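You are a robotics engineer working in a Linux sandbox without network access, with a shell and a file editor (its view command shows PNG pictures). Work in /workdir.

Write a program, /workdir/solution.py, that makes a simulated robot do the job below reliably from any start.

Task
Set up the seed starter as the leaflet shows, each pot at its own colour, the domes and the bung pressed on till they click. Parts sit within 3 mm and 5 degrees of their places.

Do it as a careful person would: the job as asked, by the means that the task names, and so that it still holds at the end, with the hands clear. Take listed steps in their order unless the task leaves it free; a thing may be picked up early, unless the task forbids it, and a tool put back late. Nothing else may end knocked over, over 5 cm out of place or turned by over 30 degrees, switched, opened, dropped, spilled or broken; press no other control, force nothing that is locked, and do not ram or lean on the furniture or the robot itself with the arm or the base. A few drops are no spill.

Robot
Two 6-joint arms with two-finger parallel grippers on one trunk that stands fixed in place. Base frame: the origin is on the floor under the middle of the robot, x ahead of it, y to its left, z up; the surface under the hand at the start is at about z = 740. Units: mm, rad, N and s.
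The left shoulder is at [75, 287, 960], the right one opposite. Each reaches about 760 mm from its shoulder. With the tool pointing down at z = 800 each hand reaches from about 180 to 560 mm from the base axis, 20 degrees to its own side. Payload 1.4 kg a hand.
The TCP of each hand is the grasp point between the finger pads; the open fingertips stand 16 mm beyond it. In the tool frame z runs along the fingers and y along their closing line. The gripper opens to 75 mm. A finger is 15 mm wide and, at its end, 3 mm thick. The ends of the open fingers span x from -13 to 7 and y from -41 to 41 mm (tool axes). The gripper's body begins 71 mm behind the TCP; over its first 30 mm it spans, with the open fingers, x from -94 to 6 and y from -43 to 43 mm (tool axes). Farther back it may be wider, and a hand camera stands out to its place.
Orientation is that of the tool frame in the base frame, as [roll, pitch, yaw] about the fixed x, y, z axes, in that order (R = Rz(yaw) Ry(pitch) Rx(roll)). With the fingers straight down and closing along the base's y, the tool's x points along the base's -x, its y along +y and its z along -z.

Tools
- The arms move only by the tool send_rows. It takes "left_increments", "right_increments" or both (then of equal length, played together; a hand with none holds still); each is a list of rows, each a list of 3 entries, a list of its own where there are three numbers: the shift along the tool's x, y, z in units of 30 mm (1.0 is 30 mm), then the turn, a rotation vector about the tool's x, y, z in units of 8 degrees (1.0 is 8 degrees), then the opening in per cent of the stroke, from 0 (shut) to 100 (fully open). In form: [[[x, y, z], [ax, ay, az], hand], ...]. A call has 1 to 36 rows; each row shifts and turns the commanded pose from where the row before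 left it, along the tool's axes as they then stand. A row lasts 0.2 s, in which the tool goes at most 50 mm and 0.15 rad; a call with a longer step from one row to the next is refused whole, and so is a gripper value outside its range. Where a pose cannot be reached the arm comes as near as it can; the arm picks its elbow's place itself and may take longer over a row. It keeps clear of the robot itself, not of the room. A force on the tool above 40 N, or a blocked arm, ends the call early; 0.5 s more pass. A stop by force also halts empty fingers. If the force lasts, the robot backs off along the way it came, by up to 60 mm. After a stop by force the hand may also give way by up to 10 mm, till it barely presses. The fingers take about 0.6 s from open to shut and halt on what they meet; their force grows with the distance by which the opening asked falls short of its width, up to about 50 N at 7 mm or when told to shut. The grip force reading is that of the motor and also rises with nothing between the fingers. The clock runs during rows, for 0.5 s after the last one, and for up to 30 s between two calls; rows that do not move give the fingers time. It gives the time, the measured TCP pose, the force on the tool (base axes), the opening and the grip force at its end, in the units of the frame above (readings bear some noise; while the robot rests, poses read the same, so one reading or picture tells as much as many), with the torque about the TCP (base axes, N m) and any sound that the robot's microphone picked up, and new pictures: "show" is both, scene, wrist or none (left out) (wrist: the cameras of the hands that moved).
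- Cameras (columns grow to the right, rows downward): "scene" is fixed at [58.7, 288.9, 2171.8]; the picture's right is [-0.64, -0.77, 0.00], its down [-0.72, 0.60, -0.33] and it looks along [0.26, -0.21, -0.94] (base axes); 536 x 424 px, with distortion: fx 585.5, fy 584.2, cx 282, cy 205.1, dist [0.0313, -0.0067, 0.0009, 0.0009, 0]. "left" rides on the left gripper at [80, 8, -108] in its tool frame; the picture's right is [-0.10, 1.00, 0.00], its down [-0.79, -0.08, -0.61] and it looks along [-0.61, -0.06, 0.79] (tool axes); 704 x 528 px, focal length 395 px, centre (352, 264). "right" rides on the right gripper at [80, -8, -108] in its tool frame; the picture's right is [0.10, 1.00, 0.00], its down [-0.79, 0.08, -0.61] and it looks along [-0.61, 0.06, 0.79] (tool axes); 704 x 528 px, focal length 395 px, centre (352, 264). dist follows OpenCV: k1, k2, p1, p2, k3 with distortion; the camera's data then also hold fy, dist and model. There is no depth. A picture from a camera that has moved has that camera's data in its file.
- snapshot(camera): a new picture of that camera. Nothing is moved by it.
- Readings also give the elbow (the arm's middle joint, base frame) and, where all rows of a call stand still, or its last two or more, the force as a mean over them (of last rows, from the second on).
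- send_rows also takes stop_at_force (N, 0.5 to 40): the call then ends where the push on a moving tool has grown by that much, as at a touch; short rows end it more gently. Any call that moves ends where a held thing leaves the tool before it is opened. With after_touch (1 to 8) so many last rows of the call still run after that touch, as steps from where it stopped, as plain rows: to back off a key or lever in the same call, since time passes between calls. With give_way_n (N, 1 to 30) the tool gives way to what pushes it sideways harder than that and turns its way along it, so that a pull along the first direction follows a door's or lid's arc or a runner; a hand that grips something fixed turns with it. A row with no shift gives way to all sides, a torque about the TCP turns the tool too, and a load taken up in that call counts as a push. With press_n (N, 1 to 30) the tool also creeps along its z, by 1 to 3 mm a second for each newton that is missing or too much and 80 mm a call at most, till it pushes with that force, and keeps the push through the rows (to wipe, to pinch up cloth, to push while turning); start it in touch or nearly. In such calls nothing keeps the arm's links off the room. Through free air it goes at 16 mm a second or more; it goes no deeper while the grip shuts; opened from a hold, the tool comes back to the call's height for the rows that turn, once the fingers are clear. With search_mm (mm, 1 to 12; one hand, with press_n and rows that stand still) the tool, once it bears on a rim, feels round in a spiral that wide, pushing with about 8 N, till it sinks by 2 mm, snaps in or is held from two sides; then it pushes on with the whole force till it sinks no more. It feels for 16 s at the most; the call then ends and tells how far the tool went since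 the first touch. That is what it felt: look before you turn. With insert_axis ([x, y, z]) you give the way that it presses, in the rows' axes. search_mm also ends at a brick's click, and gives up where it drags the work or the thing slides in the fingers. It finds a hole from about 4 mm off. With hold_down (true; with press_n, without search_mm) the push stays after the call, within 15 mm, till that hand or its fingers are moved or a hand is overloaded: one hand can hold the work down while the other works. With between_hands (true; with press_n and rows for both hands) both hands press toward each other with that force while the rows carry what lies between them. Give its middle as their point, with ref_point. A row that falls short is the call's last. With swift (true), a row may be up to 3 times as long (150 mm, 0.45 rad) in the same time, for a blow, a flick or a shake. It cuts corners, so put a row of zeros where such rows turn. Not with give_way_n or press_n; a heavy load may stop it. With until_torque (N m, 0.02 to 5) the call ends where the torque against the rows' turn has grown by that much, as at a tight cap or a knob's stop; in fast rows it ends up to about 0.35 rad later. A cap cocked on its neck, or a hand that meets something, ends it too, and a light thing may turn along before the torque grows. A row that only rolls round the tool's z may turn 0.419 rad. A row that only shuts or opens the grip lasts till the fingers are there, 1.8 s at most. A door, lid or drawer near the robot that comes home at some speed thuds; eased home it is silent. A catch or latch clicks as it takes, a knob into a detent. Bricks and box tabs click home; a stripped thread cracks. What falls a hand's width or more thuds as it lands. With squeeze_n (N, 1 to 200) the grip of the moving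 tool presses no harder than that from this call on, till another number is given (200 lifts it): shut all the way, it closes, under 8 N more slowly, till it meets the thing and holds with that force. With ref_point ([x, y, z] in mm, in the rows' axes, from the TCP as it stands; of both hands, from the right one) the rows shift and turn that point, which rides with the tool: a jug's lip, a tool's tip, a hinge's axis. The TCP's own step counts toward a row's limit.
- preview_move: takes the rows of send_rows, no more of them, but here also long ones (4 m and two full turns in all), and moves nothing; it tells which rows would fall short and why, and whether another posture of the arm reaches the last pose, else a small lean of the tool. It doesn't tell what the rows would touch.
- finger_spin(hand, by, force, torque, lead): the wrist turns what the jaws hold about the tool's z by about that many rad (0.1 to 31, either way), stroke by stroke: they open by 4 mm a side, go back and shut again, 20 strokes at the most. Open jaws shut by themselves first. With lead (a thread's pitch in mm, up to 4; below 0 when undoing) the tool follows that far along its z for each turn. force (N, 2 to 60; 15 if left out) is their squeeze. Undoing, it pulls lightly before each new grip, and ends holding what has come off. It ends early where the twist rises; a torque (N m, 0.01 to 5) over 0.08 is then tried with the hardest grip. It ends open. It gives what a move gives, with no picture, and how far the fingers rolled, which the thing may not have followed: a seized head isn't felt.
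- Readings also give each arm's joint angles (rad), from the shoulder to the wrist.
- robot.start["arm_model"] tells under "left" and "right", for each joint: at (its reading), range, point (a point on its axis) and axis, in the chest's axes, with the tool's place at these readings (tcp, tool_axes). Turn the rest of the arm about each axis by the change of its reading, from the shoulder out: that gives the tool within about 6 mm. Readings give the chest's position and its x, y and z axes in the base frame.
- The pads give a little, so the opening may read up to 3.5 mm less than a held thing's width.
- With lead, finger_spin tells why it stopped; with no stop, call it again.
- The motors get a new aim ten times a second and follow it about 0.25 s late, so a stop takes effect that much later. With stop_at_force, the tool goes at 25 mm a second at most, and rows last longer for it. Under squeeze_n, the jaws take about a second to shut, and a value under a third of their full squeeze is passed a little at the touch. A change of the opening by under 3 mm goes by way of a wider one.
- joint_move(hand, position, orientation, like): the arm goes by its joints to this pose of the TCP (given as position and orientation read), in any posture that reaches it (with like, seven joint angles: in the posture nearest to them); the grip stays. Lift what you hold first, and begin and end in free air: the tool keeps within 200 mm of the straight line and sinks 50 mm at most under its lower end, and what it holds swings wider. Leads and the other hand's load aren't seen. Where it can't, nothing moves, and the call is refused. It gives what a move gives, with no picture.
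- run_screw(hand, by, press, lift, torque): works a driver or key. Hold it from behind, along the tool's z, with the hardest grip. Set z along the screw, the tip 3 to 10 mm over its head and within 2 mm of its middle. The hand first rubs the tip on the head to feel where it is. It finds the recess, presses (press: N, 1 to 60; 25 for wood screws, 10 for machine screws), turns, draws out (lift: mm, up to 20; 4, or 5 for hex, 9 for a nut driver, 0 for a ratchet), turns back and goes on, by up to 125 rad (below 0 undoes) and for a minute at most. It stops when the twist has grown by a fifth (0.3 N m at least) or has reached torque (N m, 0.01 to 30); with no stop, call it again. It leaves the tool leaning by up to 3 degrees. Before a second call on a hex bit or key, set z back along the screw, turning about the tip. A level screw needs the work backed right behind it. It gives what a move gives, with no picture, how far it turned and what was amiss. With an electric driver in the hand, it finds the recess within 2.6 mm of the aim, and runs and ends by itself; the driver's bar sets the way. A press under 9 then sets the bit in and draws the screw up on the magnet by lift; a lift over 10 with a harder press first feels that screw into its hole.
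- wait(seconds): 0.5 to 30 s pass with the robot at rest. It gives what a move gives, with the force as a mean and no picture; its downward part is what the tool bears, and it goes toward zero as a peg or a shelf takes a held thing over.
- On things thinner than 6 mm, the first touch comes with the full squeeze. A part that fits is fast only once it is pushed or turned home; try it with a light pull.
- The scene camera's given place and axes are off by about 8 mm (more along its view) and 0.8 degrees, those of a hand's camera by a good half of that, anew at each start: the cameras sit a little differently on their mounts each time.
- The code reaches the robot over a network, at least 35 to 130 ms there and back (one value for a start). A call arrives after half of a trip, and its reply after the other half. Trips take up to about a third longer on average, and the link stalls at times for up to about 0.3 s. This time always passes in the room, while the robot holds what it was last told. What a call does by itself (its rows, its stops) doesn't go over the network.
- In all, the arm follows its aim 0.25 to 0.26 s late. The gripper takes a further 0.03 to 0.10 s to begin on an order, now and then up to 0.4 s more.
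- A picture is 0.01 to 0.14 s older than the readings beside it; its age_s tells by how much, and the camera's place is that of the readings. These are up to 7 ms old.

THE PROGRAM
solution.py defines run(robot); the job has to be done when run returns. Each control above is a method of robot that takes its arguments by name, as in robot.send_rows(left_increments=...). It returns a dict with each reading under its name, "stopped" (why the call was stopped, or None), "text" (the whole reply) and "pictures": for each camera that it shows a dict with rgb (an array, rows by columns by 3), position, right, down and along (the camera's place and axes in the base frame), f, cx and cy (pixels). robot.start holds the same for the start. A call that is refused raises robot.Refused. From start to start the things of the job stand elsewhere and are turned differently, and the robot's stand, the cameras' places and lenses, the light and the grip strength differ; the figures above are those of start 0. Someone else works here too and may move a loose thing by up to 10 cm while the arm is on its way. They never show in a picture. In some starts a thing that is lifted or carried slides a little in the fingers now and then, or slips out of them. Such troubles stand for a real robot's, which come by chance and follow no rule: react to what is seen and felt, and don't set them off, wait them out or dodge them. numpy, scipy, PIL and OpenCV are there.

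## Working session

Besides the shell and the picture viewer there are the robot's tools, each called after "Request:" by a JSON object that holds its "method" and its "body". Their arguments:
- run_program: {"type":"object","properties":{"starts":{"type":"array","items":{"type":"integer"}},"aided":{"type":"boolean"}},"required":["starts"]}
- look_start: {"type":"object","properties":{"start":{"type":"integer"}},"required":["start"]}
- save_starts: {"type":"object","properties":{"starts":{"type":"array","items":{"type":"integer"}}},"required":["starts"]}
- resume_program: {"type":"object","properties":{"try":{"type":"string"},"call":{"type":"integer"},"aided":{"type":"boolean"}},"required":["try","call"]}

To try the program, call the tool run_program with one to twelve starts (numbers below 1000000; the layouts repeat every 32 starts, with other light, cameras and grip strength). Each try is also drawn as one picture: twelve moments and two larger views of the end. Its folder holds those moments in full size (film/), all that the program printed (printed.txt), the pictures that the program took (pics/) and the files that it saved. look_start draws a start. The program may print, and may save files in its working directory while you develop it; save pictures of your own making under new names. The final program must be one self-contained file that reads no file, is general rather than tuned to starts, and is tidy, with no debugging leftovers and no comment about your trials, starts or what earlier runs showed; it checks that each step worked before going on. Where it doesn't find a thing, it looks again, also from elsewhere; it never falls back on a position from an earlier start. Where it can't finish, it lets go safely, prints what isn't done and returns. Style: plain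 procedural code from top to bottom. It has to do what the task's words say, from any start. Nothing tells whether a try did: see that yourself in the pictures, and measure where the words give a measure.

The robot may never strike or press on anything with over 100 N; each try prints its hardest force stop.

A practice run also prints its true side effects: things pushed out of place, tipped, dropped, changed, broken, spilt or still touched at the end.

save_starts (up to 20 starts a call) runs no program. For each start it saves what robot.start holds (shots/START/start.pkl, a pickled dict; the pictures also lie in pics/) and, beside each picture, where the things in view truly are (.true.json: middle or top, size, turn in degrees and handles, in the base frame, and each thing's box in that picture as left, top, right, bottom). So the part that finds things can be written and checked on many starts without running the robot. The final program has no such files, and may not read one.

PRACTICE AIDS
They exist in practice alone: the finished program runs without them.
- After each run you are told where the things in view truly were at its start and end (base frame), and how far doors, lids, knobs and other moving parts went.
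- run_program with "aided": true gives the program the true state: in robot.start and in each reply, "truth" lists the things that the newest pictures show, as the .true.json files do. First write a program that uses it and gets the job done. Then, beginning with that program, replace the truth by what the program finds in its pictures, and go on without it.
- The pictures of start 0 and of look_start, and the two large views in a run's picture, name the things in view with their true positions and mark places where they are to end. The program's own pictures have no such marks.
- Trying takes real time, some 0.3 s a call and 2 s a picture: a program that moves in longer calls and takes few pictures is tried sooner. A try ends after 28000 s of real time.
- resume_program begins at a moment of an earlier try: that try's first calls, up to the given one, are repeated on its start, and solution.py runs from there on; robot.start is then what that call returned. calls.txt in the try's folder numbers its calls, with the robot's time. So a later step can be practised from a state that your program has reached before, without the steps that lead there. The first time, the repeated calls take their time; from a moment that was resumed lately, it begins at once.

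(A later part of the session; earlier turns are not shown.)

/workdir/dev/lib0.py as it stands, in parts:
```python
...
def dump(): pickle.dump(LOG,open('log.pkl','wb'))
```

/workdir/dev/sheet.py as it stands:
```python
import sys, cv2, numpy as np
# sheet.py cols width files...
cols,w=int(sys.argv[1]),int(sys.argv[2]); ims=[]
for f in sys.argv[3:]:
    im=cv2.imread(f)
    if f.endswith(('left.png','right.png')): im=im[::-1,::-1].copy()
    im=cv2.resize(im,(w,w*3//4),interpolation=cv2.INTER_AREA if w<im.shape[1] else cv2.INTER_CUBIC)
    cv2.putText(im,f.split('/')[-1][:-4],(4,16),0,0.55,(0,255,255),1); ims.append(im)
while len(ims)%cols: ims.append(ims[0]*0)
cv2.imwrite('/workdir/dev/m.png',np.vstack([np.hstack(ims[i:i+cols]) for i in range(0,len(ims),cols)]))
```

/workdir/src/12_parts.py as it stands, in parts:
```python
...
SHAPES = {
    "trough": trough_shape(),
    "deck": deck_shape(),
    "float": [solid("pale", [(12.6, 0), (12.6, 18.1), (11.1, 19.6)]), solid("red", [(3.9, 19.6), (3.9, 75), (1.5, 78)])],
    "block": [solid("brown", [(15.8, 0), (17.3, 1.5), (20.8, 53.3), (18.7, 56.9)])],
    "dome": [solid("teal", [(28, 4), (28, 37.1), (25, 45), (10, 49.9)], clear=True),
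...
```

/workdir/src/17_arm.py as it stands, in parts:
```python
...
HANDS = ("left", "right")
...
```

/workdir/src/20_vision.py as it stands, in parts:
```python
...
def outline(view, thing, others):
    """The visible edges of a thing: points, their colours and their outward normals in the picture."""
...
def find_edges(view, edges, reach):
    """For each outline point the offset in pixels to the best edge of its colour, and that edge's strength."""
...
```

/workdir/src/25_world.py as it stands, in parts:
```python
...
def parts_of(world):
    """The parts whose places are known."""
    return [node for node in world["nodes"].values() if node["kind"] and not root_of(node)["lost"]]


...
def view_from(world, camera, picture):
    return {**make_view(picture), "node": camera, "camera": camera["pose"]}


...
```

```bash
cd /workdir && cat > dev/lg2.py <<'E'
import pickle,sys,numpy as np,glob
np.set_printoptions(precision=1,suppress=True,linewidth=200)
for d in sys.argv[1:]:
    log=pickle.load(open(d+'/log.pkl','rb'))
    for i in range(2,len(log)):
        n,k,r=log[i]
        for h in ('left','right'):
            rows=k.get(h+'_increments')
            if rows and len(rows)==2 and abs(np.array([x[0] for x in rows])).max()<1e-6 and abs(r[h+'_opening']-log[i-1][2][h+'_opening'])>3:
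                P=lambda j:np.array(log[j][2][h+'_position']); Q=lambda j:np.array(log[j][2][h+'_joint angles'])[[0,1,3,4,5,6]]*1000
                pr=log[i-1][1].get(h+'_increments')
                print(d[-6:],i+1,h,'%5.1f->%5.1f'%(log[i-1][2][h+'_opening'],r[h+'_opening']),'relax cmd',np.sum([x[0] for x in pr],0)*30 if pr else None,'moved',P(i-1)-P(i-2),(Q(i-1)-Q(i-2)).round().astype(int),'| grip',P(i)-P(i-1),(Q(i)-Q(i-1)).round().astype(int),'elb %.2f'%(Q(i)[2]/1000), r[h+'_force'])
E
python3 dev/lg2.py runs/020_start0 runs/020_start2 runs/020_start3
```

```text
start0 31 right  50.0->  6.8 relax cmd [ 1.9 -1.  -0.5] moved [ 0.1 -0.8 -0.3] [-2  0  0  0  1 -3] | grip [0.2 0.2 0.1] [0 0 0 0 0 1] elb 2.10 [-0.2, 0.4, 0.5]
start0 44 right   6.8-> 29.6 relax cmd [-6.1 -3.2 -8.9] moved [ 0.8 -0.3  2.8] [-2  0 -7  7  2  2] | grip [ 0.  -0.1 -0.2] [ 0  0 -2  2  0  0] elb 0.86 [0.8, 0.0, -0.6]
start0 59 left  42.0-> 15.2 relax cmd [-6.4 -0.  -6.4] moved [0.7 0.3 0.5] [ 0  0 -4  2 -2  0] | grip [0.3 0.1 0.2] [ 0  0 -2 -2  0  0] elb 1.44 [-3.2, -0.5, -0.2]
start0 76 left  15.2-> 36.4 relax cmd [-6.3 -0.5 -8. ] moved [0.9 0.2 0.8] [ 0 -2  2 -3  2 -2] | grip [-0.4 -0.3 -0.4] [ 1  2 -2  2 -2  0] elb 0.86 [-0.4, 0.5, -0.9]
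start0 91 left  75.2-> 48.8 relax cmd [-3.4 -0.2 -4.2] moved [ 0.1 -0.3  0.1] [1 0 0 0 0 2] | grip [0.1 0.4 0.1] [-1  0  0  0  0 -2] elb 1.90 [-0.4, -0.2, -0.2]
start0 102 left  48.8-> 61.6 relax cmd [ -1.6  -0.7 -10.1] moved [-0.4  0.3  0.3] [ 0  0 -3  5  0 -1] | grip [ 0.6  0.  -0.5] [ 0 -3  7 -9  0  1] elb 0.77 [0.0, -1.2, 0.2]
start0 114 left  74.8-> 48.0 relax cmd [-2.4 -0.3  0.4] moved [ 0.2 -0.3 -0.1] [ 0  0 -2  0  1  0] | grip [0.1 0.1 0.2] [ 0  0  2  0 -1  0] elb 1.85 [0.2, -0.8, 0.0]
start0 127 left  48.0-> 62.4 relax cmd [ -3.7  -1.  -10. ] moved [0.6 0.1 1. ] [  0   5 -16  12   0   0] | grip [ 0.  -0.1  0.3] [ 0 -4  6 -3  0  0] elb 0.66 [1.5, 0.1, -0.6]
start0 138 left  75.2-> 48.8 relax cmd [-2.1 -1.1 -4.3] moved [ 0.2 -0.8  0.1] [2 0 0 0 0 0] | grip [ 0.  -0.1 -0.1] [0 0 0 0 0 0] elb 2.10 [-0.9, 0.5, 0.2]
start0 149 left  48.8-> 61.6 relax cmd [-3.6 -0.5 -9.8] moved [ 0.4 -0.2  0.6] [ 0  0 -5  3  0 -2] | grip [-0.1  0.5 -0.2] [0 2 0 2 0 0] elb 0.72 [0.8, 0.4, -0.2]
start0 167 right  69.6-> 40.0 relax cmd [ 0.5 -2.1 -0.1] moved [ 0.3 -0.9  0.1] [-2  0  0  0  4  3] | grip [ 0.2 -0.3  0.1] [ 0  0  0  0  0 -2] elb 2.10 [-0.5, -0.4, 0.2]
start0 183 right  40.0-> 58.0 relax cmd [-11.5  -3.5  -6.4] moved [ 1.7 -0.5  4.2] [ -2  -2 -12  13   2   2] | grip [-1.4  1.4  0.2] [ 4  0 -2  1  0 -2] elb 0.71 [0.4, 0.2, -0.4]
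start0 196 right  70.0-> 40.0 relax cmd [-3.7 -1.2 -4.2] moved [ 0.3 -0.3  0.4] [-1  0  0  0  2  0] | grip [0.  0.5 0.1] [1 0 0 0 0 2] elb 1.96 [0.1, -0.5, -0.4]
start0 208 right  40.0-> 58.0 relax cmd [-7.6  0.1 -9.5] moved [-0.8 -1.2  2.8] [ -2   0 -12  17  -1  -2] | grip [0.6 1.  0.5] [ 0  0  0 -5  1  0] elb 0.50 [0.9, 0.2, -0.3]
start0 226 right  70.0-> 40.0 relax cmd [-0.6  0.6 -0.2] moved [-0.2  0.1 -0.1] [ 0  0 -2  0  0  1] | grip [ 0.4 -0.4  0.2] [ 0  0  0 -2  0 -1] elb 1.79 [-0.4, 0.1, -0.4]
start0 237 right  40.0-> 58.0 relax cmd [ -5.4  -0.5 -10.2] moved [ 0.3  0.1 -0.6] [  0   9 -15   7  -1  -1] | grip [-0.1  0.4  0.4] [0 0 0 0 0 0] elb 0.52 [0.5, 0.4, 1.0]
start0 252 right  50.8-> 14.0 relax cmd [-3.1 -0.1  0.5] moved [-0.2  0.1 -0.3] [ 0  0  0  0  0 -2] | grip [ 0.2 -0.1  0.1] [0 0 0 0 0 2] elb 1.68 [-1.1, -0.5, 1.2]
start0 274 right  14.0-> 40.0 relax cmd [ 0.2 -1.1  0.2] moved [0. 0. 0.] [0 0 0 0 0 0] | grip [ 0.4 -0.4 -0.1] [0 0 0 0 0 0] elb 0.56 [-0.8, -1.1, -0.5]
start2 28 right  50.1->  6.9 relax cmd [-6.1  0.5 -5.1] moved [ 0.3 -0.4  0.5] [-2  0 -1  0 -1  1] | grip [ 0.1  0.  -0.1] [0 0 0 0 0 0] elb 2.02 [-0.9, -1.1, -0.1]
start2 45 right   6.9-> 29.7 relax cmd [-6.  -2.2 -9. ] moved [ 0.3 -0.1  2.9] [  0   0 -10   9   2   2] | grip [-0.8  0.  -1. ] [2 0 3 0 0 0] elb 0.71 [1.2, 0.4, -1.0]
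start2 59 left  42.0-> 15.6 relax cmd [-1.7 -0.4  1. ] moved [ 0.  -0.3  0. ] [0 0 0 0 0 0] | grip [ 0.1  0.  -0.1] [ 0  2 -1  1  0  0] elb 1.00 [-2.7, -0.3, -0.2]
start2 102 left  15.3-> 36.3 relax cmd [-3.2 -2.5 -9.8] moved [-0.3 -0.6  0.9] [ 2  2 -3  5  0  0] | grip [-0.3 -0.1  0. ] [ 0 -2  2 -1  0  0] elb 0.83 [-2.0, 1.2, 0.1]
start2 116 left  75.0-> 48.9 relax cmd [-3.4 -1.  -5.7] moved [-0.2 -0.5  0.3] [2 0 0 2 0 1] | grip [ 0.7 -0.4  0.4] [ 0  0 -2 -2  0  0] elb 1.60 [-0.5, -0.1, -0.3]
start2 126 left  48.9-> 61.8 relax cmd [-2.8  1.6 -8.5] moved [-0.3  0.1  0.2] [  0 -12  25 -17   0   2] | grip [ 0.1  1.3 -0.6] [-3  3 -4  3  2  0] elb 0.81 [1.1, 0.0, 0.2]
start2 141 left  74.7-> 48.9 relax cmd [ 2.4 -0.6 -1.1] moved [ 0.1 -0.3 -0.1] [2 2 2 0 0 0] | grip [ 0.2 -0.1  0.2] [ 0 -2  0 -2 -1  2] elb 1.57 [1.3, 0.9, 0.5]
start2 158 left  48.9-> 61.8 relax cmd [ -1.   -0.2 -11.1] moved [-0.6  0.3  2.1] [  0   2 -12  14   0   2] | grip [ 1.  -0.5  1.2] [ 0  0 -5  0  2  0] elb 0.56 [-0.3, 0.5, 0.9]
start2 171 left  74.7-> 48.3 relax cmd [-3.  -1.9  0.9] moved [ 0.1 -0.7 -0.1] [ 1  0  2  0  0 -2] | grip [-0.1 -0.2 -0.2] [ 0  0 -2  0 -2  0] elb 1.90 [-0.9, 0.5, -0.6]
start2 183 left  48.3-> 62.4 relax cmd [-0.8  0.3 -5.2] moved [-0.9 -0.9 -0.4] [ 3  0  2 -2  0  0] | grip [ 0.2  0.8 -0.4] [-1  0  2 -2  0  0] elb 0.86 [0.2, -1.6, 0.1]
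start2 197 right  69.9-> 39.9 relax cmd [-0.1  1.5 -0.2] moved [ 0.4 -0.5  0.1] [-2  0  0  0 -4  0] | grip [0.2 0.  0.2] [0 0 0 0 0 0] elb 2.04 [-0.6, 0.2, -0.3]
start2 208 right  39.9-> 57.9 relax cmd [-9.6 -0.  -7.1] moved [ 0.8 -1.1  5. ] [ -1   2 -24  25   0   0] | grip [-1.3 -0.3 -9.4] [  0   8  14 -14   0   0] elb 0.52 [4.3, 4.5, 0.6]
start2 226 right  69.9-> 39.9 relax cmd [-2.1  0.5  0.4] moved [ 0.2 -0.1  0.2] [ 0  0  0 -2 -2  0] | grip [ 0.1 -0.1  0. ] [0 0 0 0 2 0] elb 1.94 [0.4, -0.4, 0.9]
start2 238 right  39.9-> 57.9 relax cmd [ -5.4   0.7 -10.1] moved [ 1.4 -0.1  1.8] [ -2   3 -12   3  -2   0] | grip [-3.9 -1.6 -9.2] [  2  -7  42 -17   2  -2] elb 0.62 [0.9, 1.4, -0.4]
start3 29 right  50.0->  6.8 relax cmd [-2.4 -0.3 -0.2] moved [-0.3 -0.2  0. ] [ 0  0  0  1  0 -1] | grip [0.1 0.  0.2] [0 0 0 0 1 0] elb 2.05 [-0.7, 1.2, -0.2]
start3 48 right   6.8-> 29.6 relax cmd [-6.8 -2.2 -7.9] moved [1.3 2.2 8.1] [  4  -2 -26  21   4   1] | grip [-0.7 -1.9 -3.1] [-2  0  9 -7 -2 -1] elb 0.69 [-1.2, -0.7, 0.0]
start3 61 left  42.0-> 15.2 relax cmd [-4.1 -2.1 -6.4] moved [0.9 0.2 1.4] [-2 -2 -4  2 -3  0] | grip [ 0.  -0.7 -0.2] [2 0 0 0 2 2] elb 1.31 [-0.7, -0.1, 0.5]
start3 82 left  15.2-> 36.4 relax cmd [-3.8 -0.4 -9.5] moved [-0.1 -0.8  0.9] [ 1 -2  0  2  0  0] | grip [ 0.3 -0.1  0.1] [ 0 -1  2 -4  0  0] elb 0.79 [2.5, 0.4, -0.8]
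start3 98 left  75.2-> 48.4 relax cmd [-1.8 -0.3  0.5] moved [ 0.4 -0.3  0.2] [-2 -2  0 -1 -3  1] | grip [-0.6 -0.1  0. ] [ 2  2  0  3  1 -1] elb 1.79 [0.6, -0.5, -0.2]
start3 110 left  48.0-> 62.4 relax cmd [-4.1 -0.2 -9. ] moved [0.3 0.4 0.3] [-2  4 -7  4 -2  0] | grip [-0.1  0.   0.2] [ 2 -2  4 -2  2  0] elb 0.69 [-0.2, -0.6, 0.3]
start3 123 left  75.2-> 48.4 relax cmd [ 2.  -0.8 -0.5] moved [0.2 0.  0.1] [ 0 -1  0 -2 -2  0] | grip [0.1 0.  0.1] [ 0  1 -1  2  2  0] elb 1.85 [-1.4, -0.3, -0.4]
start3 133 left  48.4-> 62.4 relax cmd [-4.   0.6 -6.6] moved [ 1.4 -0.3  0.1] [ 0  3 -7  2  2  0] | grip [-0.6 -0.6 -0.3] [ 2  2 -1  2  0  0] elb 0.78 [-0.9, 0.1, -0.5]
start3 147 left  75.2-> 48.4 relax cmd [-0.6 -1.3 -0.2] moved [-0.1 -0.4  0.1] [ 0  0  0  1 -3  0] | grip [-0.1 -0.2 -0.1] [0 0 0 2 1 0] elb 2.07 [-0.4, 0.7, 0.0]
start3 158 left  48.4-> 62.4 relax cmd [ -4.   -0.2 -10.7] moved [-0.4  0.   0. ] [ 0 -4  7 -3  0  2] | grip [ 0.3  0.4 -0.2] [ 0  0 -2  0  0  0] elb 0.77 [-0.2, 0.2, 0.3]
start3 171 right  69.6-> 39.6 relax cmd [-3.4  0.4 -3.2] moved [-0.1  0.1  0.5] [ 0 -2  0  2  0  0] | grip [0.2 0.  0.2] [-1  0 -2  0  0  0] elb 2.08 [0.1, -0.5, 0.6]
start3 183 right  39.6-> 57.6 relax cmd [-9.  -0.1 -7.8] moved [ 0.  -1.1  0.7] [-2 -2  1  2 -2  0] | grip [-0.3  1.1  0.2] [ 2  2 -3  1  2  0] elb 0.77 [1.1, 2.0, 0.5]
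start3 196 right  69.6-> 40.0 relax cmd [-4.8  1.1 -4.2] moved [0.1 1.6 0.8] [ 4 -2  0  0  1  2] | grip [ 0.4 -0.9  0.1] [-2  0  0  0 -1 -2] elb 1.96 [-0.8, 0.0, -0.5]
start3 208 right  40.0-> 58.0 relax cmd [-4.3 -0.6 -2.4] moved [-0.2  0.1  3.9] [-1 -3 -7  9  0 -2] | grip [0.5 0.1 0.5] [ 0  0 -2  2  0  0] elb 0.78 [-1.7, -0.2, -0.6]
start3 222 right  70.0-> 40.0 relax cmd [-3.2 -0.5 -2.4] moved [ 0.1 -0.6  0. ] [-1  0  2  0 -2  0] | grip [0.  0.2 0.7] [ 1 -1 -2  2  2  0] elb 0.96 [-0.7, -0.2, -0.6]
start3 235 right  40.0-> 58.0 relax cmd [-4.4 -0.3 -2.2] moved [0.7 0.5 3.5] [  0  -2 -10   9   0  -1] | grip [1.1 0.6 1.2] [ 0  0 -2 -3  0  0] elb 0.75 [-1.1, -0.4, 0.3]
start3 258 right  70.0-> 40.0 relax cmd [-2.5  0.5  1. ] moved [-0.4 -0.3  1.6] [ 0 -2 -4  7  0 -1] | grip [0.5 0.4 0.4] [ 0  0  0 -1  0  0] elb 0.97 [0.2, 1.1, -0.4]
start3 270 right  40.0-> 58.0 relax cmd [-6.7  1.5 -8.8] moved [-1.1  0.2  1.2] [ 0 -2 -5  8  0  1] | grip [-1.  -1.1 -7.3] [  0   5  17 -14   0  -1] elb 0.70 [4.4, 2.3, -0.4]
start3 290 right  70.0-> 40.0 relax cmd [ 0.9  0.5 -0.3] moved [-0.5  0.8  0. ] [2 0 0 2 0 0] | grip [ 0.3 -0.1  0.3] [ 0  0 -2  0  0  0] elb 1.03 [-1.3, -1.2, 0.5]
start3 302 right  40.0-> 58.0 relax cmd [-8.2  0.4 -8.7] moved [ 0.  -0.2  1.3] [-2  0 -3  4  0  0] | grip [0.1 0.  0. ] [0 0 0 0 0 0] elb 0.82 [-0.8, -0.9, -0.8]
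start3 318 right  70.0-> 39.6 relax cmd [-0.2  0.3 -0. ] moved [ 0.  -0.1  0.1] [ 0  0  0  0 -2  0] | grip [-0.5 -0.2  0. ] [ 0  0  0  2  2 -3] elb 1.75 [1.3, 0.2, 0.2]
start3 330 right  39.6-> 57.6 relax cmd [ 3.2 -0.1  3.3] moved [-1.2 -0.3  0.9] [ 2  0 -5 10  0  0] | grip [2.4 1.  2.6] [-2  0 -7 -3 -2  0] elb 0.94 [2.3, 1.1, 0.7]
start3 343 right  50.8-> 14.4 relax cmd [-6.1  1.2 -4.4] moved [ 0.2 -0.3  0.8] [ 0 -4 -2  4 -4  0] | grip [0.  1.  0.3] [ 2  2  0 -4  2  0] elb 1.64 [1.1, 0.1, -0.6]
start3 361 right  14.4-> 40.4 relax cmd [-1.7  0.1 -1.1] moved [0.5 0.6 0.8] [ 1  0  0 -3  2  0] | grip [-2.2 -1.6 -4.3] [ 0 -7 25 -9  0  0] elb 0.74 [-1.5, -1.4, -0.9]
start3 374 right  50.4-> 14.4 relax cmd [-4.8  1.  -5.6] moved [-0.3  1.3  1.2] [ 4 -2 -1  7  2  1] | grip [ 0.7 -1.3 -0.1] [-4  2  0 -3 -4 -1] elb 1.48 [2.1, 1.0, -0.1]
start3 400 right  14.4-> 40.4 relax cmd [-5.5  0.2 -2.8] moved [1.1 0.1 0.9] [ 0  0 -5  0  0  0] | grip [-0.5  0.3 -0.4] [2 0 4 0 0 0] elb 0.79 [-0.6, -0.6, -0.4]
start3 415 right  50.4-> 14.0 relax cmd [0.2 0.7 0.2] moved [0.2 0.4 0.2] [0 0 0 0 1 0] | grip [-0.1  0.  -0.1] [ 0  0  0  0 -1  0] elb 1.19 [1.5, 0.1, -0.1]
start3 434 right  14.0-> 40.0 relax cmd [-1.   0.3 -0.9] moved [-0.1  0.   0. ] [ 1 -2  0  0  0  0] | grip [-0.3 -0.2 -1.7] [ 0  2  7 -5  0  0] elb 0.93 [3.9, 2.7, 0.3]
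start3 447 right  55.2-> 22.0 relax cmd [-0.7 -1.4 -4.2] moved [0.6 0.2 0.9] [ 2 -2 -3  1  3  0] | grip [ 0.2 -0.1  0.1] [-2  0  0  2 -1  0] elb 1.92 [-2.9, -0.3, -0.2]
start3 499 right  22.0-> 36.0 relax cmd [-1.5  0.1 -2.7] moved [ 0.5 -0.4  0.6] [ 0 -7  9 -7 -1 -1] | grip [-0.1  0.   0.1] [0 2 0 0 1 0] elb 0.95 [1.9, 2.3, 0.3]
```

```bash
cd /workdir && grep -n "=====" runs/020_start3/printed.txt | tail -2; sed -n '/===== bung/,$p' runs/020_start3/printed.txt | cut -c1-200 | sed 's/trough:[^ ]* //; s/purple:[^ ]* //; s/orange:[^ ]* //; s/blue:[^ ]* //; s/block [0-9]:[^ ]* //g'
```

```text
491:===== dome on blue
534:===== bung on deck
===== bung on deck
== checkpoint at438 call 438 time 815.0 real 716
 grip bung lean 16 yaw 0.05 0.0s
 439 move right [ 450. -280.  842.] err [-1.  -1.2 -0.1] [ 0.5 -0.3  0. ] elb 1.87
 440 move left [429.  35. 972.] err [ 2.2 -3.   4.4] [-0.4 -1.  -0.1] elb 1.19
  fit v441_right 0.6s deck:0.72/41/2.8 float:0.74/33/2.7
 442 move right [ 450. -281.  810.] err [0.7 0.4 0.3] [ 0.4 -0.4 -0.1] elb 1.92
  fit v443_right 0.6s deck:0.89/23/2.0 float:0.75/35/1.4
 444 ease right [ 0.7 -0.3 31.7] -> [-1.  -0.6 -0.5] [ 0.9  1.8 -0.7] -+.--+ F [-2.5, 0.1, 1.6]
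  fit v445_right 0.5s deck:0.90/17/1.5 float:1.00/4/1.4
 447 set_grip 0 F [-2.9, -0.3, -0.2] open 22.0 gf 55.9 elb 1.92
 448 move right [ 449. -280.  809.] err [ 0.3  0.3 -0.5] [-0.1  0.2  0. ] elb 1.88
  fit v449_right 0.6s deck:0.88/23/1.0 float:1.00/21/1.1 bung:1.00/37/1.0
  held bung change [0.9 0.4 0.4] [-0.1  0.2  0. ] open 22.0
== checkpoint held449 call 449 time 835.4 real 731
 450 move right [520. -49. 902.] err [ 2.7 -0.6  0.9] [ 0.3 -0.5 -0.1] elb 0.56
  fit v451_right 1.3s deck:0.40/164/3.5 dome 1:0.82/161/3.4 dome 
  fit v452_left 0.9s deck:0.44/106/0.9 dome 1:0.93/149/0.8 dome 3:0.94/32/0.8 float:0.94/24/1.1 bung:0.90/24/0.9
  held bung change [-0.1  0.  -0. ] [ 0.2 -0.2  0. ] open 22.0
 453 move right [521. -49. 845.] err [ 0.5 -0.4 -2.7] [-0.1  0.2 -0.1] elb 0.83
 454 ease bung [ 0.5 -0.4 11.3] -> [ 0.7 -0.8  2.6] [-0.2  0.7 -0.7] -++-.+ F [-1.9, -1.4, 0.6]
  fit v455_right 1.1s deck:0.42/127/1.1 dome 1:0.83/87/1.1 dome 2
  fit v456_left 0.9s deck:0.42/81/0.2 dome 1:0.90/150/0.2 dome 3:0.97/32/0.2 float:1.00/10/0.2 bung:0.98/27/0.2
  held bung change [-0.1  0.1 -0. ] [-0.3  0.  -0. ] open 22.0
 457 ease bung [ 1.1 -0.   3. ] -> [-0.2  0.3  0.8] [-0.6  1.1 -1.3] .+-+.+ F [-5.5, -3.3, -0.6]
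 458 ease! bung [-0.2  0.3 13.8] -> [4.  1.8 6. ] [-0.4  0.8 -1.1] .+--.- F [-5.7, -4.0, 1.1]
 459 ease! bung [4.  1.8 6. ] -> [4.1 1.2 5.9] [-0.3  0.9 -1.3] -.-+-. F [-4.7, -2.3, 2.1]
 460 ease! bung [4.1 1.2 5.9] -> [4.1 2.  6.4] [-0.3  1.1 -2. ] .+-+++ F [-0.5, -1.0, 2.3]
 461 ease! bung [ 0.  0. -8.] -> [0.5 1.4 1.8] [ 0.  -0.1  0.1] ++-+.. F [-3.2, -1.5, -0.3]
 462 ease bung [4.5 3.3 3.2] -> [ 0.8 -1.6  3.7] [-1.   1.9 -1.3] -.-+.- F [0.6, 1.3, 0.3]
 463 ease bung [ 0.8 -1.6  3.7] -> [-0.4 -0.8  2. ] [-0.7  2.3 -3.1] ..+-.+ F [-2.7, -0.5, -0.1]
  fit v464_right 1.2s deck:0.35/114/2.5 dome 1:0.80/85/2.4 dome 2
  fit v465_left 0.7s deck:0.42/78/0.1 dome 1:0.92/150/0.1 dome 3:0.97/32/0.1 float:1.00/9/0.1 bung:0.93/29/0.1
  held bung change [-0.  -0.   0.1] [-0.1 -0.4 -0. ] open 22.0
 466 ease bung [-1.5  0.5  1.3] -> [3.7 2.  4.5] [-0.4  0.8 -1.7] ..--.- F [2.3, 0.8, 0.1]
 467 ease bung [3.7 2.  4.5] -> [-2.1 -0.7  7. ] [-1.   1.9 -1.7] .--+.. F [4.6, 1.3, -0.2]
 468 ease bung [-2.1 -0.7  7. ] -> [ 1.8 -0.1 -0.6] [-0.8  1.6 -1.2] -+--.- F [-9.2, -4.2, -0.2]
 469 ease bung [ 1.8 -0.1 -0.6] -> [-3.5 -2.2 -0.7] [-1.4  2.7 -2. ] ..-+.+ F [-3.9, -1.4, -0.9]
 470 ease! bung [-3.5 -2.2 12.3] -> [ 0.2 -0.7  4.3] [-1.1  2.3 -2. ] .++-.. F [-6.6, -3.4, 3.0]
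 471 ease! bung [ 0.2 -0.7  4.3] -> [-0.4  1.   5.7] [-1.2  2.3 -2.4] +.-+++ F [-2.2, -0.2, -0.2]
 472 ease! bung [-0.4  1.   5.7] -> [-0.1  0.3  4.1] [-1.1  2.4 -1.6] -++--- F [-3.7, -2.5, 2.4]
 473 ease! bung [ 0.  0. -8.] -> [1.2 0.4 2.7] [ 0.2 -0.4 -0.1] .--+++ F [0.7, 0.5, -0.8]
  fit v474_right 1.1s deck:0.35/117/0.7 dome 1:0.56/86/0.7 dome 2
  fit v475_left 0.8s deck:0.50/79/0.5 dome 1:0.89/150/0.5 dome 3:0.92/32/0.6 float:0.92/8/0.3 bung:0.96/30/0.5
  held bung change [ 0.1  0.  -0.1] [-0.  -0.1 -0. ] open 22.0
 476 ease bung [0.9 0.7 1. ] -> [ 1.3  0.5 -1.5] [-0.9  1.9  5.1] .++--- F [2.0, 0.4, -0.1]
 477 ease bung [ 1.3  0.5 -1.5] -> [1.  2.7 1.9] [-0.8  1.9 -1.3] +--+++ F [2.7, 1.2, -0.3]
 478 ease bung [1.  2.7 1.9] -> [-1.1 -0.4  2.8] [-1.5  2.2  0.9] ..-+-- F [2.9, 2.0, 0.2]
 479 ease bung [-1.1 -0.4  2.8] -> [1.  0.4 1.2] [-1.2  1.9  0.9] .+.-.. F [1.6, 0.8, 1.2]
 480 ease! bung [ 1.   0.5 14.2] -> [0.1 1.1 5.7] [ 0.1 -0.4  0.9] +-+-.+ F [8.3, 3.9, 2.5]
 481 ease! bung [0.1 1.1 5.7] -> [ 0.2 -0.3  4.2] [-0.  -0.2  1.3] -+..-- F [0.4, 0.3, 1.4]
 482 ease! bung [ 0.2 -0.3  4.2] -> [ 0.1 -0.2  4.7] [-0.  -0.2  1.1] .....+ F [-1.7, -0.5, -0.4]
 483 ease! bung [ 0.  0. -8.] -> [-0.1 -0.1 -5.7] [ 0.1 -0.2  0.1] .-+-.- F [5.3, 3.6, -0.4]
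  fit v484_right 1.1s deck:0.34/87/1.6 dome 1:0.08/73/1.6 dome 2:0
  fit v485_left 0.6s deck:0.36/69/1.4 dome 1:0.91/151/1.4 dome 3:0.37/33/1.5 float:0.66/5/1.2 bung:0.97/22/1.3
  held bung change [ 0.6  0.1 -0.6] [0.4 0.1 0. ] open 22.0
 486 ease bung [ 0.4  0.5 -8.2] -> [-1.7 -0.7 -4.3] [0.3 0.2 1.6] .-++.- F [4.6, 2.2, -0.6]
 487 ease bung [-1.7 -0.7 -4.3] -> [-1.1 -1.4 -2.7] [ 0.3 -0.1  1.7] .-+-.- F [5.1, 2.3, -1.1]
 488 ease bung [-1.1 -1.4 -2.7] -> [-0.9 -0.  -1. ] [ 0.5 -0.3  1.1] .-.-.+ F [3.5, 2.0, -1.3]
 489 ease! bung [-0.8  0.  12. ] -> [0.7 0.6 3.3] [ 0.5 -0.2  1.4] .++--- F [-7.2, -3.8, 0.8]
 490 ease! bung [0.7 0.6 6.3] -> [ 1.3 -0.2  5.6] [0.5 0.  1.6] -+-+-- F [2.8, 2.1, 3.0]
 491 ease! bung [ 1.3 -0.2  5.6] -> [1.3 0.1 5.3] [0.5 0.  1.1] .+-.++ F [3.0, 0.9, 2.9]
 492 ease! bung [1.3 0.1 5.3] -> [ 1.3 -0.6  5.6] [0.4 0.2 0.7] .+-+++ F [1.7, 0.7, 1.6]
 493 ease! bung [ 1.3 -0.6  5.6] -> [0.9 0.3 5.5] [ 0.5  0.2 -0. ] ....++ F [1.6, 0.2, 2.8]
 494 press 4 z 820.2 F [-2.2, -1.4, 2.1] open 22.0 gf 55.6 elb 0.93
 495 press 8 z 818.0 F [-2.3, -1.8, 4.6] open 22.0 gf 55.5 elb 0.93
   call 496 send_rows None ['heard: snap']
 496 press 12 z 813.3 F [5.2, 2.1, 9.4] open 22.0 gf 56.2 elb 0.94
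 497 press 0 z 816.2 F [0.1, -0.5, 0.2] open 22.0 gf 56.5 elb 0.95
 499 set_grip 36 F [1.9, 2.3, 0.3] open 36.0 gf 0.1 elb 0.95
 500 ease right [  0.   0. -20.] -> [ 0.3 -0.8  0.5] [ 0.5 -0.8 -0.1] ---+.. F [5.8, 3.4, -0.2]
 501 move right [521. -50. 862.] err [-0.4 -0.8 -1.3] [ 0.1 -0.2 -0.1] elb 0.89
  fit v502_right 1.2s deck:0.43/86/2.6 bung:0.94/48/3.6 dome 1:0.
  fit v503_left 0.8s deck:0.37/59/1.6 bung:0.87/34/1.8 dome 1:0.91/152/1.6 dome 3:0.36/33/1.6 float:0.98/24/1.5
  seated True bung [0.9 1.  0.4] rot [ 0.7 -1.1 31. ]
  vs truth: bung [0.1 0.1 0.7] tilt 1.0/1; deck [ 0.8 -1.   0. ] tilt 0.3/0 yaw -0.5
The seed starter is set up.
 504 move left [270. 450. 970.] err [ 1.9 -0.5 -1. ] [-0.5 -0.4  0.5] elb 1.82
 505 move right [ 270. -450.  970.] err [-0.6 -1.2 -0.5] [0.5 0.4 0.2] elb 1.83
real time 876
```

```bash
cd /workdir && sed -n '/===== deck/,/===== purple/p' runs/020_start2/printed.txt | cut -c1-200 | head -75
```

```text
===== deck on trough
== checkpoint at49 call 49 time 104.9 real 86
 grip deck lean 22 yaw 0.07 0.0s
 50 move left [584. 384. 816.] err [1.5 0.8 2.3] [-0.3 -0.4  0.3] elb 0.96
 51 move right [452. -91. 974.] err [-1.2 -0.6  0.9] [-0.1 -0.2 -0.5] elb 1.30
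  fit v052_left 0.2s trough:0.67/3/5.5
 53 move left [584. 385. 784.] err [0.1 1.4 0.3] [-0.   0.2 -0.1] elb 0.99
  fit v054_left 0.2s 
 55 ease! left [-0.5  0.2 17.9] -> [2.  0.6 1.9] [-0.1  0.1 -0.1] .++-.. F [-0.6, 0.1, 1.1]
 56 ease! left [2.  0.6 1.9] -> [-0.4 -0.3  0.7] [-0.3  0.7 -0.1] ..++-. F [-1.2, 0.2, -0.2]
  fit v057_left 0.4s 
 59 set_grip 0 F [-2.7, -0.3, -0.2] open 15.6 gf 54.0 elb 1.00
 60 move left [584. 385. 796.] err [-6.5 -1.8 -9.5] [-0.2  1.5 -0. ] elb 0.98
  fit v061_left 0.3s deck:0.90/434/0.2
  held deck change [ 0.1 -0.1 -0.1] [ 0.   0.1 -0. ] open 15.6
== checkpoint held61 call 61 time 125.2 real 99
 62 move left [536.  68. 868.] err [-1.6  1.8 -4.7] [0.4 0.9 0.4] elb 0.72
  fit v063_left 0.5s trough:0.97/58/1.0 dome 2:0.15/7/0.7 float:0.17/12/0.9 deck:0.88/434/0.0
  fit v064_right 0.6s trough:0.91/152/2.2 float:0.86/29/1.7 deck:0.74/226/2.6
  held deck change [0. 0. 0.] [-0.  -0.1  0.1] open 15.6
 65 ease deck [-2.2  2.5 12.7] -> [1.  1.4 0.9] [0.3 0.6 0.1] -++--- F [-0.7, -0.2, 0.0]
  fit v066_left 0.5s trough:1.00/50/0.7 float:0.00/5/0.9 deck:0.87/434/0.0
  fit v067_right 0.7s trough:0.92/147/0.5 orange:0.26/22/0.8 float:0.84/21/0.5 deck:0.70/236/0.9
  held deck change [0. 0. 0.] [-0.  -0.   0.1] open 15.6
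 68 ease! deck [ 0.4  0.8 13.9] -> [0.5 0.7 1.6] [0.2 0.5 0. ] .-+--. F [1.6, -1.0, -0.3]
 69 ease deck [ 0.5  0.7 18.6] -> [2.4 0.  7.1] [-0.2  0.  -0. ] .-+--- F [3.6, -1.8, -0.2]
 70 ease deck [2.4 0.  7.1] -> [-0.9  0.9 -5.3] [ 0.3  1.2 -0.2] .+..-- F [-4.6, 1.4, -1.0]
  fit v071_left 0.5s trough:1.00/70/0.4 float:0.92/31/0.4 deck:0.79/425/0.1
  fit v072_right 0.6s trough:0.95/144/0.2 float:1.00/21/0.3 deck:0.74/251/0.6
  held deck change [-0.1  0.   0. ] [-0.   0.1  0.1] open 15.6
 73 ease deck [-1.2  0.1 -5.3] -> [-1.   0.3 -4.1] [ 0.3  1.  -0.1] .-+-+. F [5.4, -2.4, -1.8]
 74 ease deck [-1.   0.3 -4.1] -> [-0.9  1.5 -3.5] [ 0.4  1.1 -0. ] -.-+.. F [-6.0, 3.4, -2.1]
 75 ease deck [-0.9  1.5 -3.5] -> [-0.3 -1.9  0.3] [-0.1  0.7 -0.4] +-.--- F [-3.7, 2.0, -2.2]
 76 ease deck [-0.3 -1.9  0.3] -> [ 3.2 -1.1  3.2] [-0.1  0.2  0. ] -+-+++ F [-4.3, 1.8, -1.8]
 77 ease! deck [ 3.2 -1.1 16.2] -> [ 3.7 -0.7  6.1] [-0.3 -0.3 -0. ] .-+-.- F [3.1, -1.1, 0.7]
 78 ease! deck [ 3.7 -0.7  6.1] -> [ 3.2 -1.2  5.9] [-0.4 -0.  -0.1] .+-+-. F [-4.4, 2.3, -0.1]
 79 ease! deck [ 3.2 -1.2  5.9] -> [ 3.3 -2.1  5.8] [-0.3 -0.1 -0.2] +.-.+. F [-5.6, 3.7, 2.4]
 80 ease! deck [ 0.  0. -8.] -> [-1.8  1.5 -6. ] [0.1 0.4 0.1] .--+.. F [0.4, -0.9, -2.7]
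  fit v081_left 0.5s trough:1.00/63/0.8 float:0.95/31/1.0 deck:0.77/428/0.1
  fit v082_right 0.6s trough:0.93/130/0.2 float:1.00/21/0.2 deck:0.65/252/0.9
  held deck change [ 0.  0. -0.] [ 0.2 -0.3  0.2] open 15.6
 83 ease deck [ 0.7 -0.8 -5.4] -> [-0.2 -0.1 -4.3] [0.4 0.1 0.1] ..-+.. F [2.4, -0.7, -2.0]
 84 ease! deck [-0.2 -0.1  8.7] -> [ 1.5 -0.6  5.7] [ 0.2 -0.2  0.1] .++-.. F [-1.1, 0.5, 0.1]
 85 ease! deck [ 1.5 -0.6  5.7] -> [ 1.4 -0.3  5.7] [ 0.2 -0.2  0.1] .-+... F [-0.1, -0.6, 1.6]
 86 ease! deck [ 1.4 -0.3  5.7] -> [ 1.  -1.1  5.3] [-0.  -0.1  0. ] ..+--. F [5.2, -2.4, 0.2]
 87 ease! deck [ 0.  0. -8.] -> [-1.7  0.9 -4.8] [ 0.2  0.4 -0.1] .--+.. F [2.3, -0.5, -3.0]
  fit v088_left 0.4s trough:1.00/69/0.4 float:0.92/31/0.5 deck:0.78/427/0.0
  fit v089_right 0.6s trough:0.95/142/0.6 float:1.00/21/0.6 deck:0.77/252/0.8
  held deck change [-0. -0.  0.] [-0. -0.  0.] open 15.6
 90 ease deck [-0.9 -0.8 -4.5] -> [ 0.6 -0.2 -1.8] [ 0.1 -0.1  0.2] --.... F [1.5, -1.2, -3.1]
 91 ease! deck [ 0.6 -0.2 11.2] -> [ 3.3 -1.6  5.6] [-0.  -0.5  0.1] .+.-+. F [-2.4, 0.7, 0.7]
 92 ease! deck [ 3.3 -1.6  5.6] -> [ 3.3 -1.2  5.7] [ 0.1 -0.3  0.1] .+-+.. F [-4.4, 2.5, -1.2]
 93 ease! deck [ 3.3 -1.2  5.7] -> [ 2.9 -2.1  5.7] [ 0.  -0.2 -0. ] .+-+-. F [-2.5, 1.0, 1.0]
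 94 ease! deck [ 0.  0. -8.] -> [-0.1 -0.3 -2.3] [-0.1 -0.1 -0. ] .--+.. F [2.0, -0.5, -3.3]
 95 ease deck [ 2.8 -2.4 -1.6] -> [ 1.7  0.5 -2. ] [0.3 0.2 0.1] -+-++. F [-1.2, -0.1, -1.6]
  fit v096_left 0.4s trough:1.00/62/1.8 float:0.94/27/2.0 deck:0.79/428/0.1
  fit v097_right 0.6s trough:0.94/131/0.4 float:0.94/21/0.4 deck:0.53/252/0.4
  held deck change [-0.  0.  0.] [ 0.  -0.1  0. ] open 15.6
 98 ease! deck [ 0.9 -1.  11.5] -> [ 0.8 -0.8  4.8] [ 0.   0.7 -0. ] -+-.-. F [-3.4, -0.3, 1.7]
 99 ease! deck [ 0.8 -0.8  4.8] -> [-1.2 -1.1  0.9] [ 0.4  1.2 -0.2] ++.++. F [-3.7, 2.8, -0.8]
 100 ease! deck [-1.2 -1.1  3.9] -> [ 1.3 -0.5  2.5] [0.2 0.9 0. ] -+--.. F [-3.9, 0.7, -0.2]
 102 set_grip 36 F [-2.0, 1.2, 0.1] open 36.3 gf 0.1 elb 0.83
 103 ease left [  0.   0. -20.] -> [ 2.6 -2.5  2.4] [-0.7 -1.4 -0.1] +--+.. F [-0.3, -0.7, -0.8]
 104 move left [540.  64. 855.] err [ 1.7 -0.9  2.2] [-0.2 -0.3 -0. ] elb 0.71
  fit v105_left 0.5s trough:0.93/130/1.5 deck:0.85/439/1.8 dome 2:0.34/23/1.9 float:0.98/37/1.5
  fit v106_right 0.5s trough:0.93/166/0.6 deck:0.64/242/0.8 orange:0.09/23/0.6 float:1.00/24/0.5
  seated True deck [ 1.1 -1.2 -0.5] rot [-0.2 -0.  -0.1]
  vs truth: deck [-0.2  1.2 -0.2] tilt 0.1/0 yaw 0.2; trough [-0.4  1.4  0.3] tilt 0.2/0 yaw 0.2
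===== purple on deck
```

```bash
cd /workdir && ls runs/020_start0 | head -20; ls runs/020_start0/pics | head -12; cat runs/020_start0/pics/$(ls runs/020_start0/pics | grep -v true | grep json | sed -n 5p); head -12 runs/020_start0/calls.txt | cut -c1-200; du -sh runs; df -h . | tail -1; ls shots | head -40 | tr '\n' ' '
```

```text
calls.txt
eases.pkl
film
film.png
log.pkl
pics
printed.txt
solution.py
v002_left.jpg
v005_right.jpg
v007_scene.jpg
v009_left.jpg
v011_left.jpg
v014_right.jpg
v016_right.jpg
v019_left.jpg
v022_right.jpg
v024_right.jpg
v028_right.jpg
v033_right.jpg
000_left.json
000_left.png
000_right.json
000_right.png
000_scene.json
000_scene.png
002_left.json
002_left.png
006_right.json
006_right.png
009_scene.json
009_scene.png
{"position": [279.0, -165.5, 1021.6], "right": [-0.5628, 0.8264, 0.0202], "down": [0.7342, 0.4884, 0.4716], "along": [0.3799, 0.2803, -0.8816], "f": 394.9, "cx": 352.0, "cy": 264.0, "age_s": 0.032}1 2.8 s send_rows
2 3.6 s send_rows
3 7.7 s send_rows
4 11.9 s send_rows
5 12.7 s send_rows
6 16.7 s send_rows
7 16.8 s snapshot
8 21.7 s send_rows
9 22.5 s send_rows
10 26.1 s send_rows
11 26.9 s send_rows
12 31.2 s send_rows
626M	runs
/dev/vda        252G  2.2G   79G   3% /
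0 1 10 11 12 13 14 15 16 17 18 19 2 20 21 22 23 24 25 26 27 28 29 3 30 31 4 5 6 7 8 9 
```

```bash
cd /workdir && sed -n 1,30p runs/020_start1/printed.txt | cut -c1-420; python3 dev/sheet.py 1 1072 runs/020_start1/v*scene.jpg
```

```text
 1 move left [330. 130. 900.] err [ 0.3 -1.8  1.5] [ 0.  -0.5 -0.1] elb 1.48
  fit v002_left 0.2s left finger 1:0.95/44/9.7 left finger -1:1.00/44/9.7
 3 move left [270. 450. 970.] err [ 0.3 -0.3 -1. ] [-0.2  0.2 -0.3] elb 1.82
 4 move right [ 330. -130.  900.] err [ 0.7 -0.8 -0.8] [ 0.3 -0.3 -0.2] elb 1.49
  fit v005_right 0.2s right finger 1:1.00/44/9.5 right finger -1:0.95/44/9.5
 6 move right [ 270. -450.  970.] err [-0.3 -0.1  0.8] [0.  0.3 0.1] elb 1.81
  fit v007_scene 0.5s trough:0.86/101/14.3
 8 move left [394. 315. 973.] err [-1.4  0.4 -1.2] [ 0.1  0.4 -0.2] elb 1.66
  fit v009_left 1.1s trough:0.97/189/46.6
 10 move left [403. 158. 973.] err [-0.3  1.1 -0.7] [-0.   0.   0.1] elb 1.39
  fit v011_left 1.1s trough:0.93/219/4.5
 12 move left [270. 450. 970.] err [ 0.9  0.1 -1.6] [ 0.3  0.  -0.3] elb 1.80
 13 move right [ 395. -256.  973.] err [-1.5  1.2 -2.5] [0.1 0.5 0.3] elb 1.65
  fit v014_right 1.8s trough:0.91/151/12.9
 15 move right [413. -77. 973.] err [0.8 1.5 0.8] [0.1 0.  0.1] elb 1.16
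  fit v016_right 1.2s trough:0.97/248/5.6
 17 move right [ 270. -450.  970.] err [-0.9  0.1 -1.8] [ 0.2  0.3 -0.1] elb 1.80
  vs truth: trough [-1.4  0.4  0. ] tilt 0.1/0 yaw 0.3; deck [-0.9  0.2  0. ] tilt 0.0/0 yaw -0.1; purple [-1.8  0.7 -0.1] tilt 0.0/0; orange [-1.2  0.7 -0.1] tilt 0.0/0; blue [-1.   0.7  0.1] tilt 0.0/0; bung [-2.2  0.  -0. ] tilt 0.0/0; block 1 [-2.  -0.1  0.1] tilt 0.0/0; block 2 [-2.3 -0.1  0. ] tilt 0.0/0; block 3 [-1.8 -0.1  0.1] tilt 0.0/0; dome 1 [-2.1 -0.2 -0.1] tilt 0.0/0; dome 2 [-2.  -0.2 -0. ] tilt 0.0/0
  lost: []
 18 move left [471. 363. 937.] err [-1.2  0.4  2.4] [0.  0.  0.1] elb 1.30
  fit v019_left 0.5s trough:1.00/96/3.5
===== float on trough
== checkpoint at19 call 19 time 49.5 real 40
Trying again: the float is out of reach.
Trying again: the float is out of reach.
Trying again: the float is out of reach.
Trying again: the float is out of reach.
Trying again: the float is out of reach.
Trying again: the float is out of reach.
Not done: the float could not be put in.
```

View /workdir/dev/m.png

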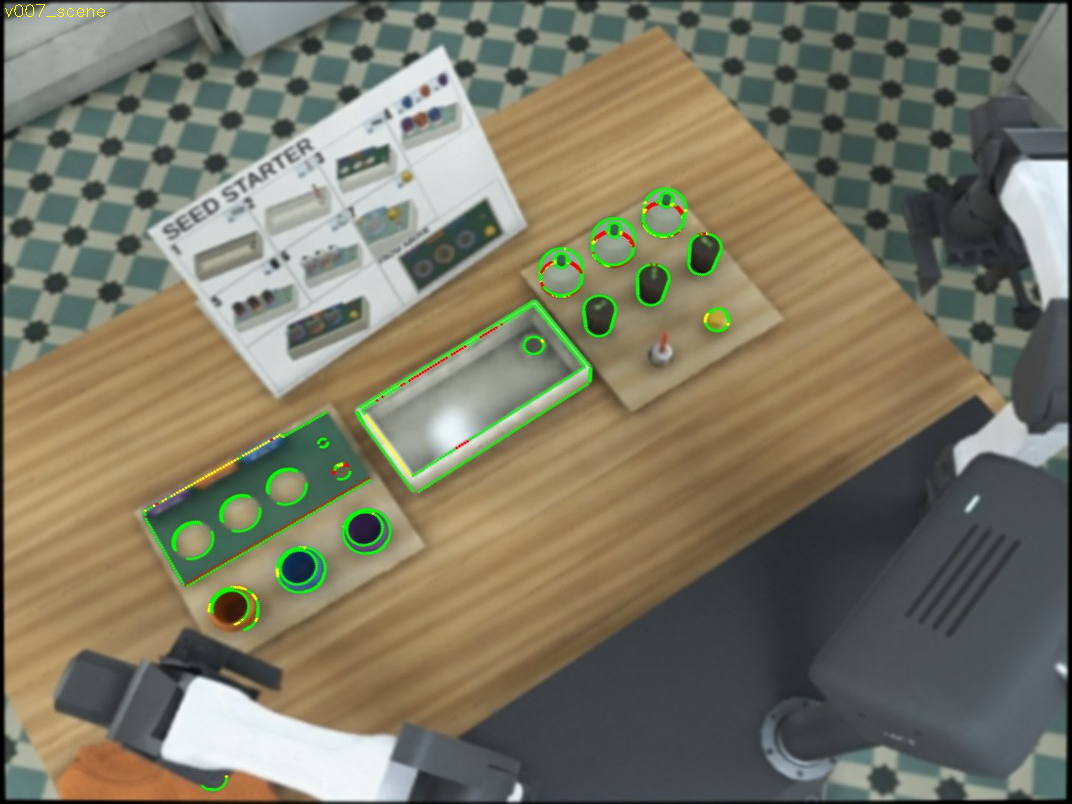

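```bash
cd /workdir && mkdir -p /tmp/fits && cat > dev/replay.py <<'E'
# replay.py run_dir : replays a try offline with its own solution.py and stores the state before each fit
import sys, os, pickle, json, glob, cv2, numpy as np, importlib.util
d=os.path.abspath(sys.argv[1]); tag=os.path.basename(d); n=int(tag.split('start')[1])
log=pickle.load(open(d+'/log.pkl','rb'))
def pic(f):
    p=json.load(open(f[:-4]+'.json')); p['rgb']=cv2.imread(f)[...,::-1].copy(); p['file']=f; return p
pics={c:sorted(glob.glob(f'{d}/pics/*_{c}.png'))[1:] for c in ('left','right','scene')}
class R:
    class Refused(Exception): pass
    def __init__(s): s.start=pickle.load(open(f'/workdir/shots/{n}/start.pkl','rb')); s.i=0
    def __getattr__(s,name):
        def call(**k):
            nm,kk,r=log[s.i]; s.i+=1
            assert nm==name and kk.get('show')==k.get('show'),(s.i,nm,name)
            r=dict(r); r['pictures']={}
            c='scene' if name=='snapshot' else ('left' if 'left_increments' in k else 'right') if k.get('show') else None
            if c: r['pictures'][c]=s.last=pic(pics[c].pop(0))
            return r
        return call
os.makedirs('/tmp/replay/'+tag,exist_ok=True); os.chdir('/tmp/replay/'+tag)
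src=open(d+'/solution.py').read(); M={}; exec(src,M)
robot=R(); f0=M['_fit']
def fit(world,view,groups,*a,**k):
    if not a and not k and groups[0] and groups[0][0]['kind']:
        rb=world.pop('robot'); 
        sh={x:nd['shape'] for x,nd in world['nodes'].items() if nd['kind']}
        for x in sh: world['nodes'][x]['shape']=None
        pickle.dump((world,robot.last['file'],view['node']['name'],[[x['name'] for x in g] for g in groups]),open(f'/tmp/fits/{tag}_{robot.i:03d}_{len(groups[0])}.pkl','wb'))
        world['robot']=rb
        for x in sh: world['nodes'][x]['shape']=sh[x]
    return f0(world,view,groups,*a,**k)
M['fit']=fit
M['run'](robot)
E
(python3 dev/replay.py runs/020_start0 > /tmp/r0.txt 2>&1; python3 dev/replay.py runs/020_start2 > /tmp/r2.txt 2>&1) & python3 dev/replay.py runs/020_start3 > /tmp/r3.txt 2>&1; wait; tail -3 /tmp/r0.txt /tmp/r2.txt /tmp/r3.txt | cut -c1-200; ls /tmp/fits | wc -l
```

```text
266tail: option used in invalid context -- 3
```

```bash
cd /workdir && for i in 0 2 3; do tail -n 4 /tmp/r$i.txt | cut -c1-200; done; ls /tmp/fits | cut -d_ -f2 | sort | uniq -c
```

```text
Not done: the dome could not be put in.
 339 move left [270. 450. 970.] err [ 0.9 -1.4  1. ] [-0.3 -1.  -0.1] elb 1.78
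 340 move right [ 270. -450.  970.] err [-3.6  0.   0.3] [-0.3  0.  -0.1] elb 1.85
real time 165
  File "/workdir/dev/replay.py", line 14, in call
    assert nm==name and kk.get('show')==k.get('show'),(s.i,nm,name)
           ^^^^^^^^^^^^^^^^^^^^^^^^^^^^^^^^^^^^^^^^^^
AssertionError: (305, 'send_rows', 'send_rows')
  File "/workdir/dev/replay.py", line 14, in call
    assert nm==name and kk.get('show')==k.get('show'),(s.i,nm,name)
           ^^^^^^^^^^^^^^^^^^^^^^^^^^^^^^^^^^^^^^^^^^
AssertionError: (245, 'send_rows', 'send_rows')
    103 start0
     93 start2
     70 start3
```

```bash
cd /workdir && cat > dev/fe.py <<'E'
import sys, os, pickle, json, glob, cv2, numpy as np, time
exec("".join(open(f).read() for f in sorted(glob.glob('/workdir/src/*.py'))))
np.set_printoptions(precision=1, suppress=True, linewidth=200)
def pic(f):
    p=json.load(open(f[:-4]+'.json')); p['rgb']=cv2.imread(f)[...,::-1].copy(); return p
def load(f):
    world,pf,cam,groups=pickle.load(open(f,'rb'))
    for nd in world['nodes'].values():
        if nd['kind']: nd['shape']=SHAPES[nd['kind']]
    view=view_from(world,world['nodes'][cam],pic(pf))
    return world,view,[[world['nodes'][x] for x in g] for g in groups]
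def draw_view(view, things, others, sc=1., reach=3):
    im = cv2.resize(np.clip(view['rgb'], 0, 255).astype(np.uint8)[..., ::-1], None, fx=sc, fy=sc, interpolation=cv2.INTER_CUBIC).copy()
    for t in things:
        e = outline(view, t, others if t["kind"] else []); d, s = find_edges(view, e, reach)
        for p, dd, ss in zip(e['pixels'], d, s):
            c = (0, 0, 255) if ss < .12 else (0, 255, 0) if abs(dd) < 1 else (0, 255, 255)
            cv2.circle(im, tuple(((p + .5) * sc * 16 - 8).astype(int).tolist()), 14, c, -1, cv2.LINE_AA, 4)
    return im
def show(world,view,groups,name,sc=1.5):
    view['camera']=view['node']['pose']
    cv2.imwrite(name,draw_view(view,[n for g in groups for n in g],[world['nodes'][h] for h in HANDS]+parts_of(world),sc)[::-1,::-1])
def total(groups): return sum(n['seen']*n['support'] for g in groups for n in g), sum(n['seen'] for g in groups for n in g)
E
cat > dev/fe1.py <<'E'
exec(open('/workdir/dev/fe.py').read())
files=sorted(glob.glob('/tmp/fits/*.pkl'))[int(sys.argv[1])::2]
for f in files:
    out=[]
    for k in (dict(),dict(rough=False),dict(rough=False,reaches=(4,3,2.5,2,2))):
        w,v,g=load(f); t=time.time(); fit(w,v,g,**k); out.append(total(g))
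    s=np.array([o[0] for o in out])
    if s.max()-s[0]>0.04*s.max() or s.max()<0.5*out[0][1]: print(os.path.basename(f),s,'of %.0f'%out[0][1])
E
export OMP_NUM_THREADS=1; time (python3 dev/fe1.py 0 > /tmp/a0.txt & python3 dev/fe1.py 1 > /tmp/a1.txt; wait); cat /tmp/a0.txt /tmp/a1.txt | sort
```

```text
020_start0_047_13.pkl [386.1 419.3 261.1] of 499
020_start0_171_12.pkl [133.5 166.5 137.6] of 206
020_start0_186_13.pkl [ 82.1 100.9  64.9] of 183
020_start0_200_12.pkl [286.7 303.1 273.1] of 371
020_start0_254_1.pkl [136.5 177.7 180.6] of 243
020_start0_254_12.pkl [325.5 365.3 367.1] of 445
020_start0_286_13.pkl [131.  362.5 364.5] of 438
020_start0_296_13.pkl [136.6 368.9 369.6] of 441
020_start0_307_13.pkl [136.  362.4 362.4] of 436
020_start0_318_13.pkl [137.6 367.3 367.3] of 448
020_start0_328_13.pkl [172.3 367.1 366.1] of 441
020_start0_337_13.pkl [127.4 361.4 363.1] of 432
020_start2_211_13.pkl [164.5 174.2 142.3] of 296
real	2m8.861s
user	3m30.818s
sys	0m38.082s
```

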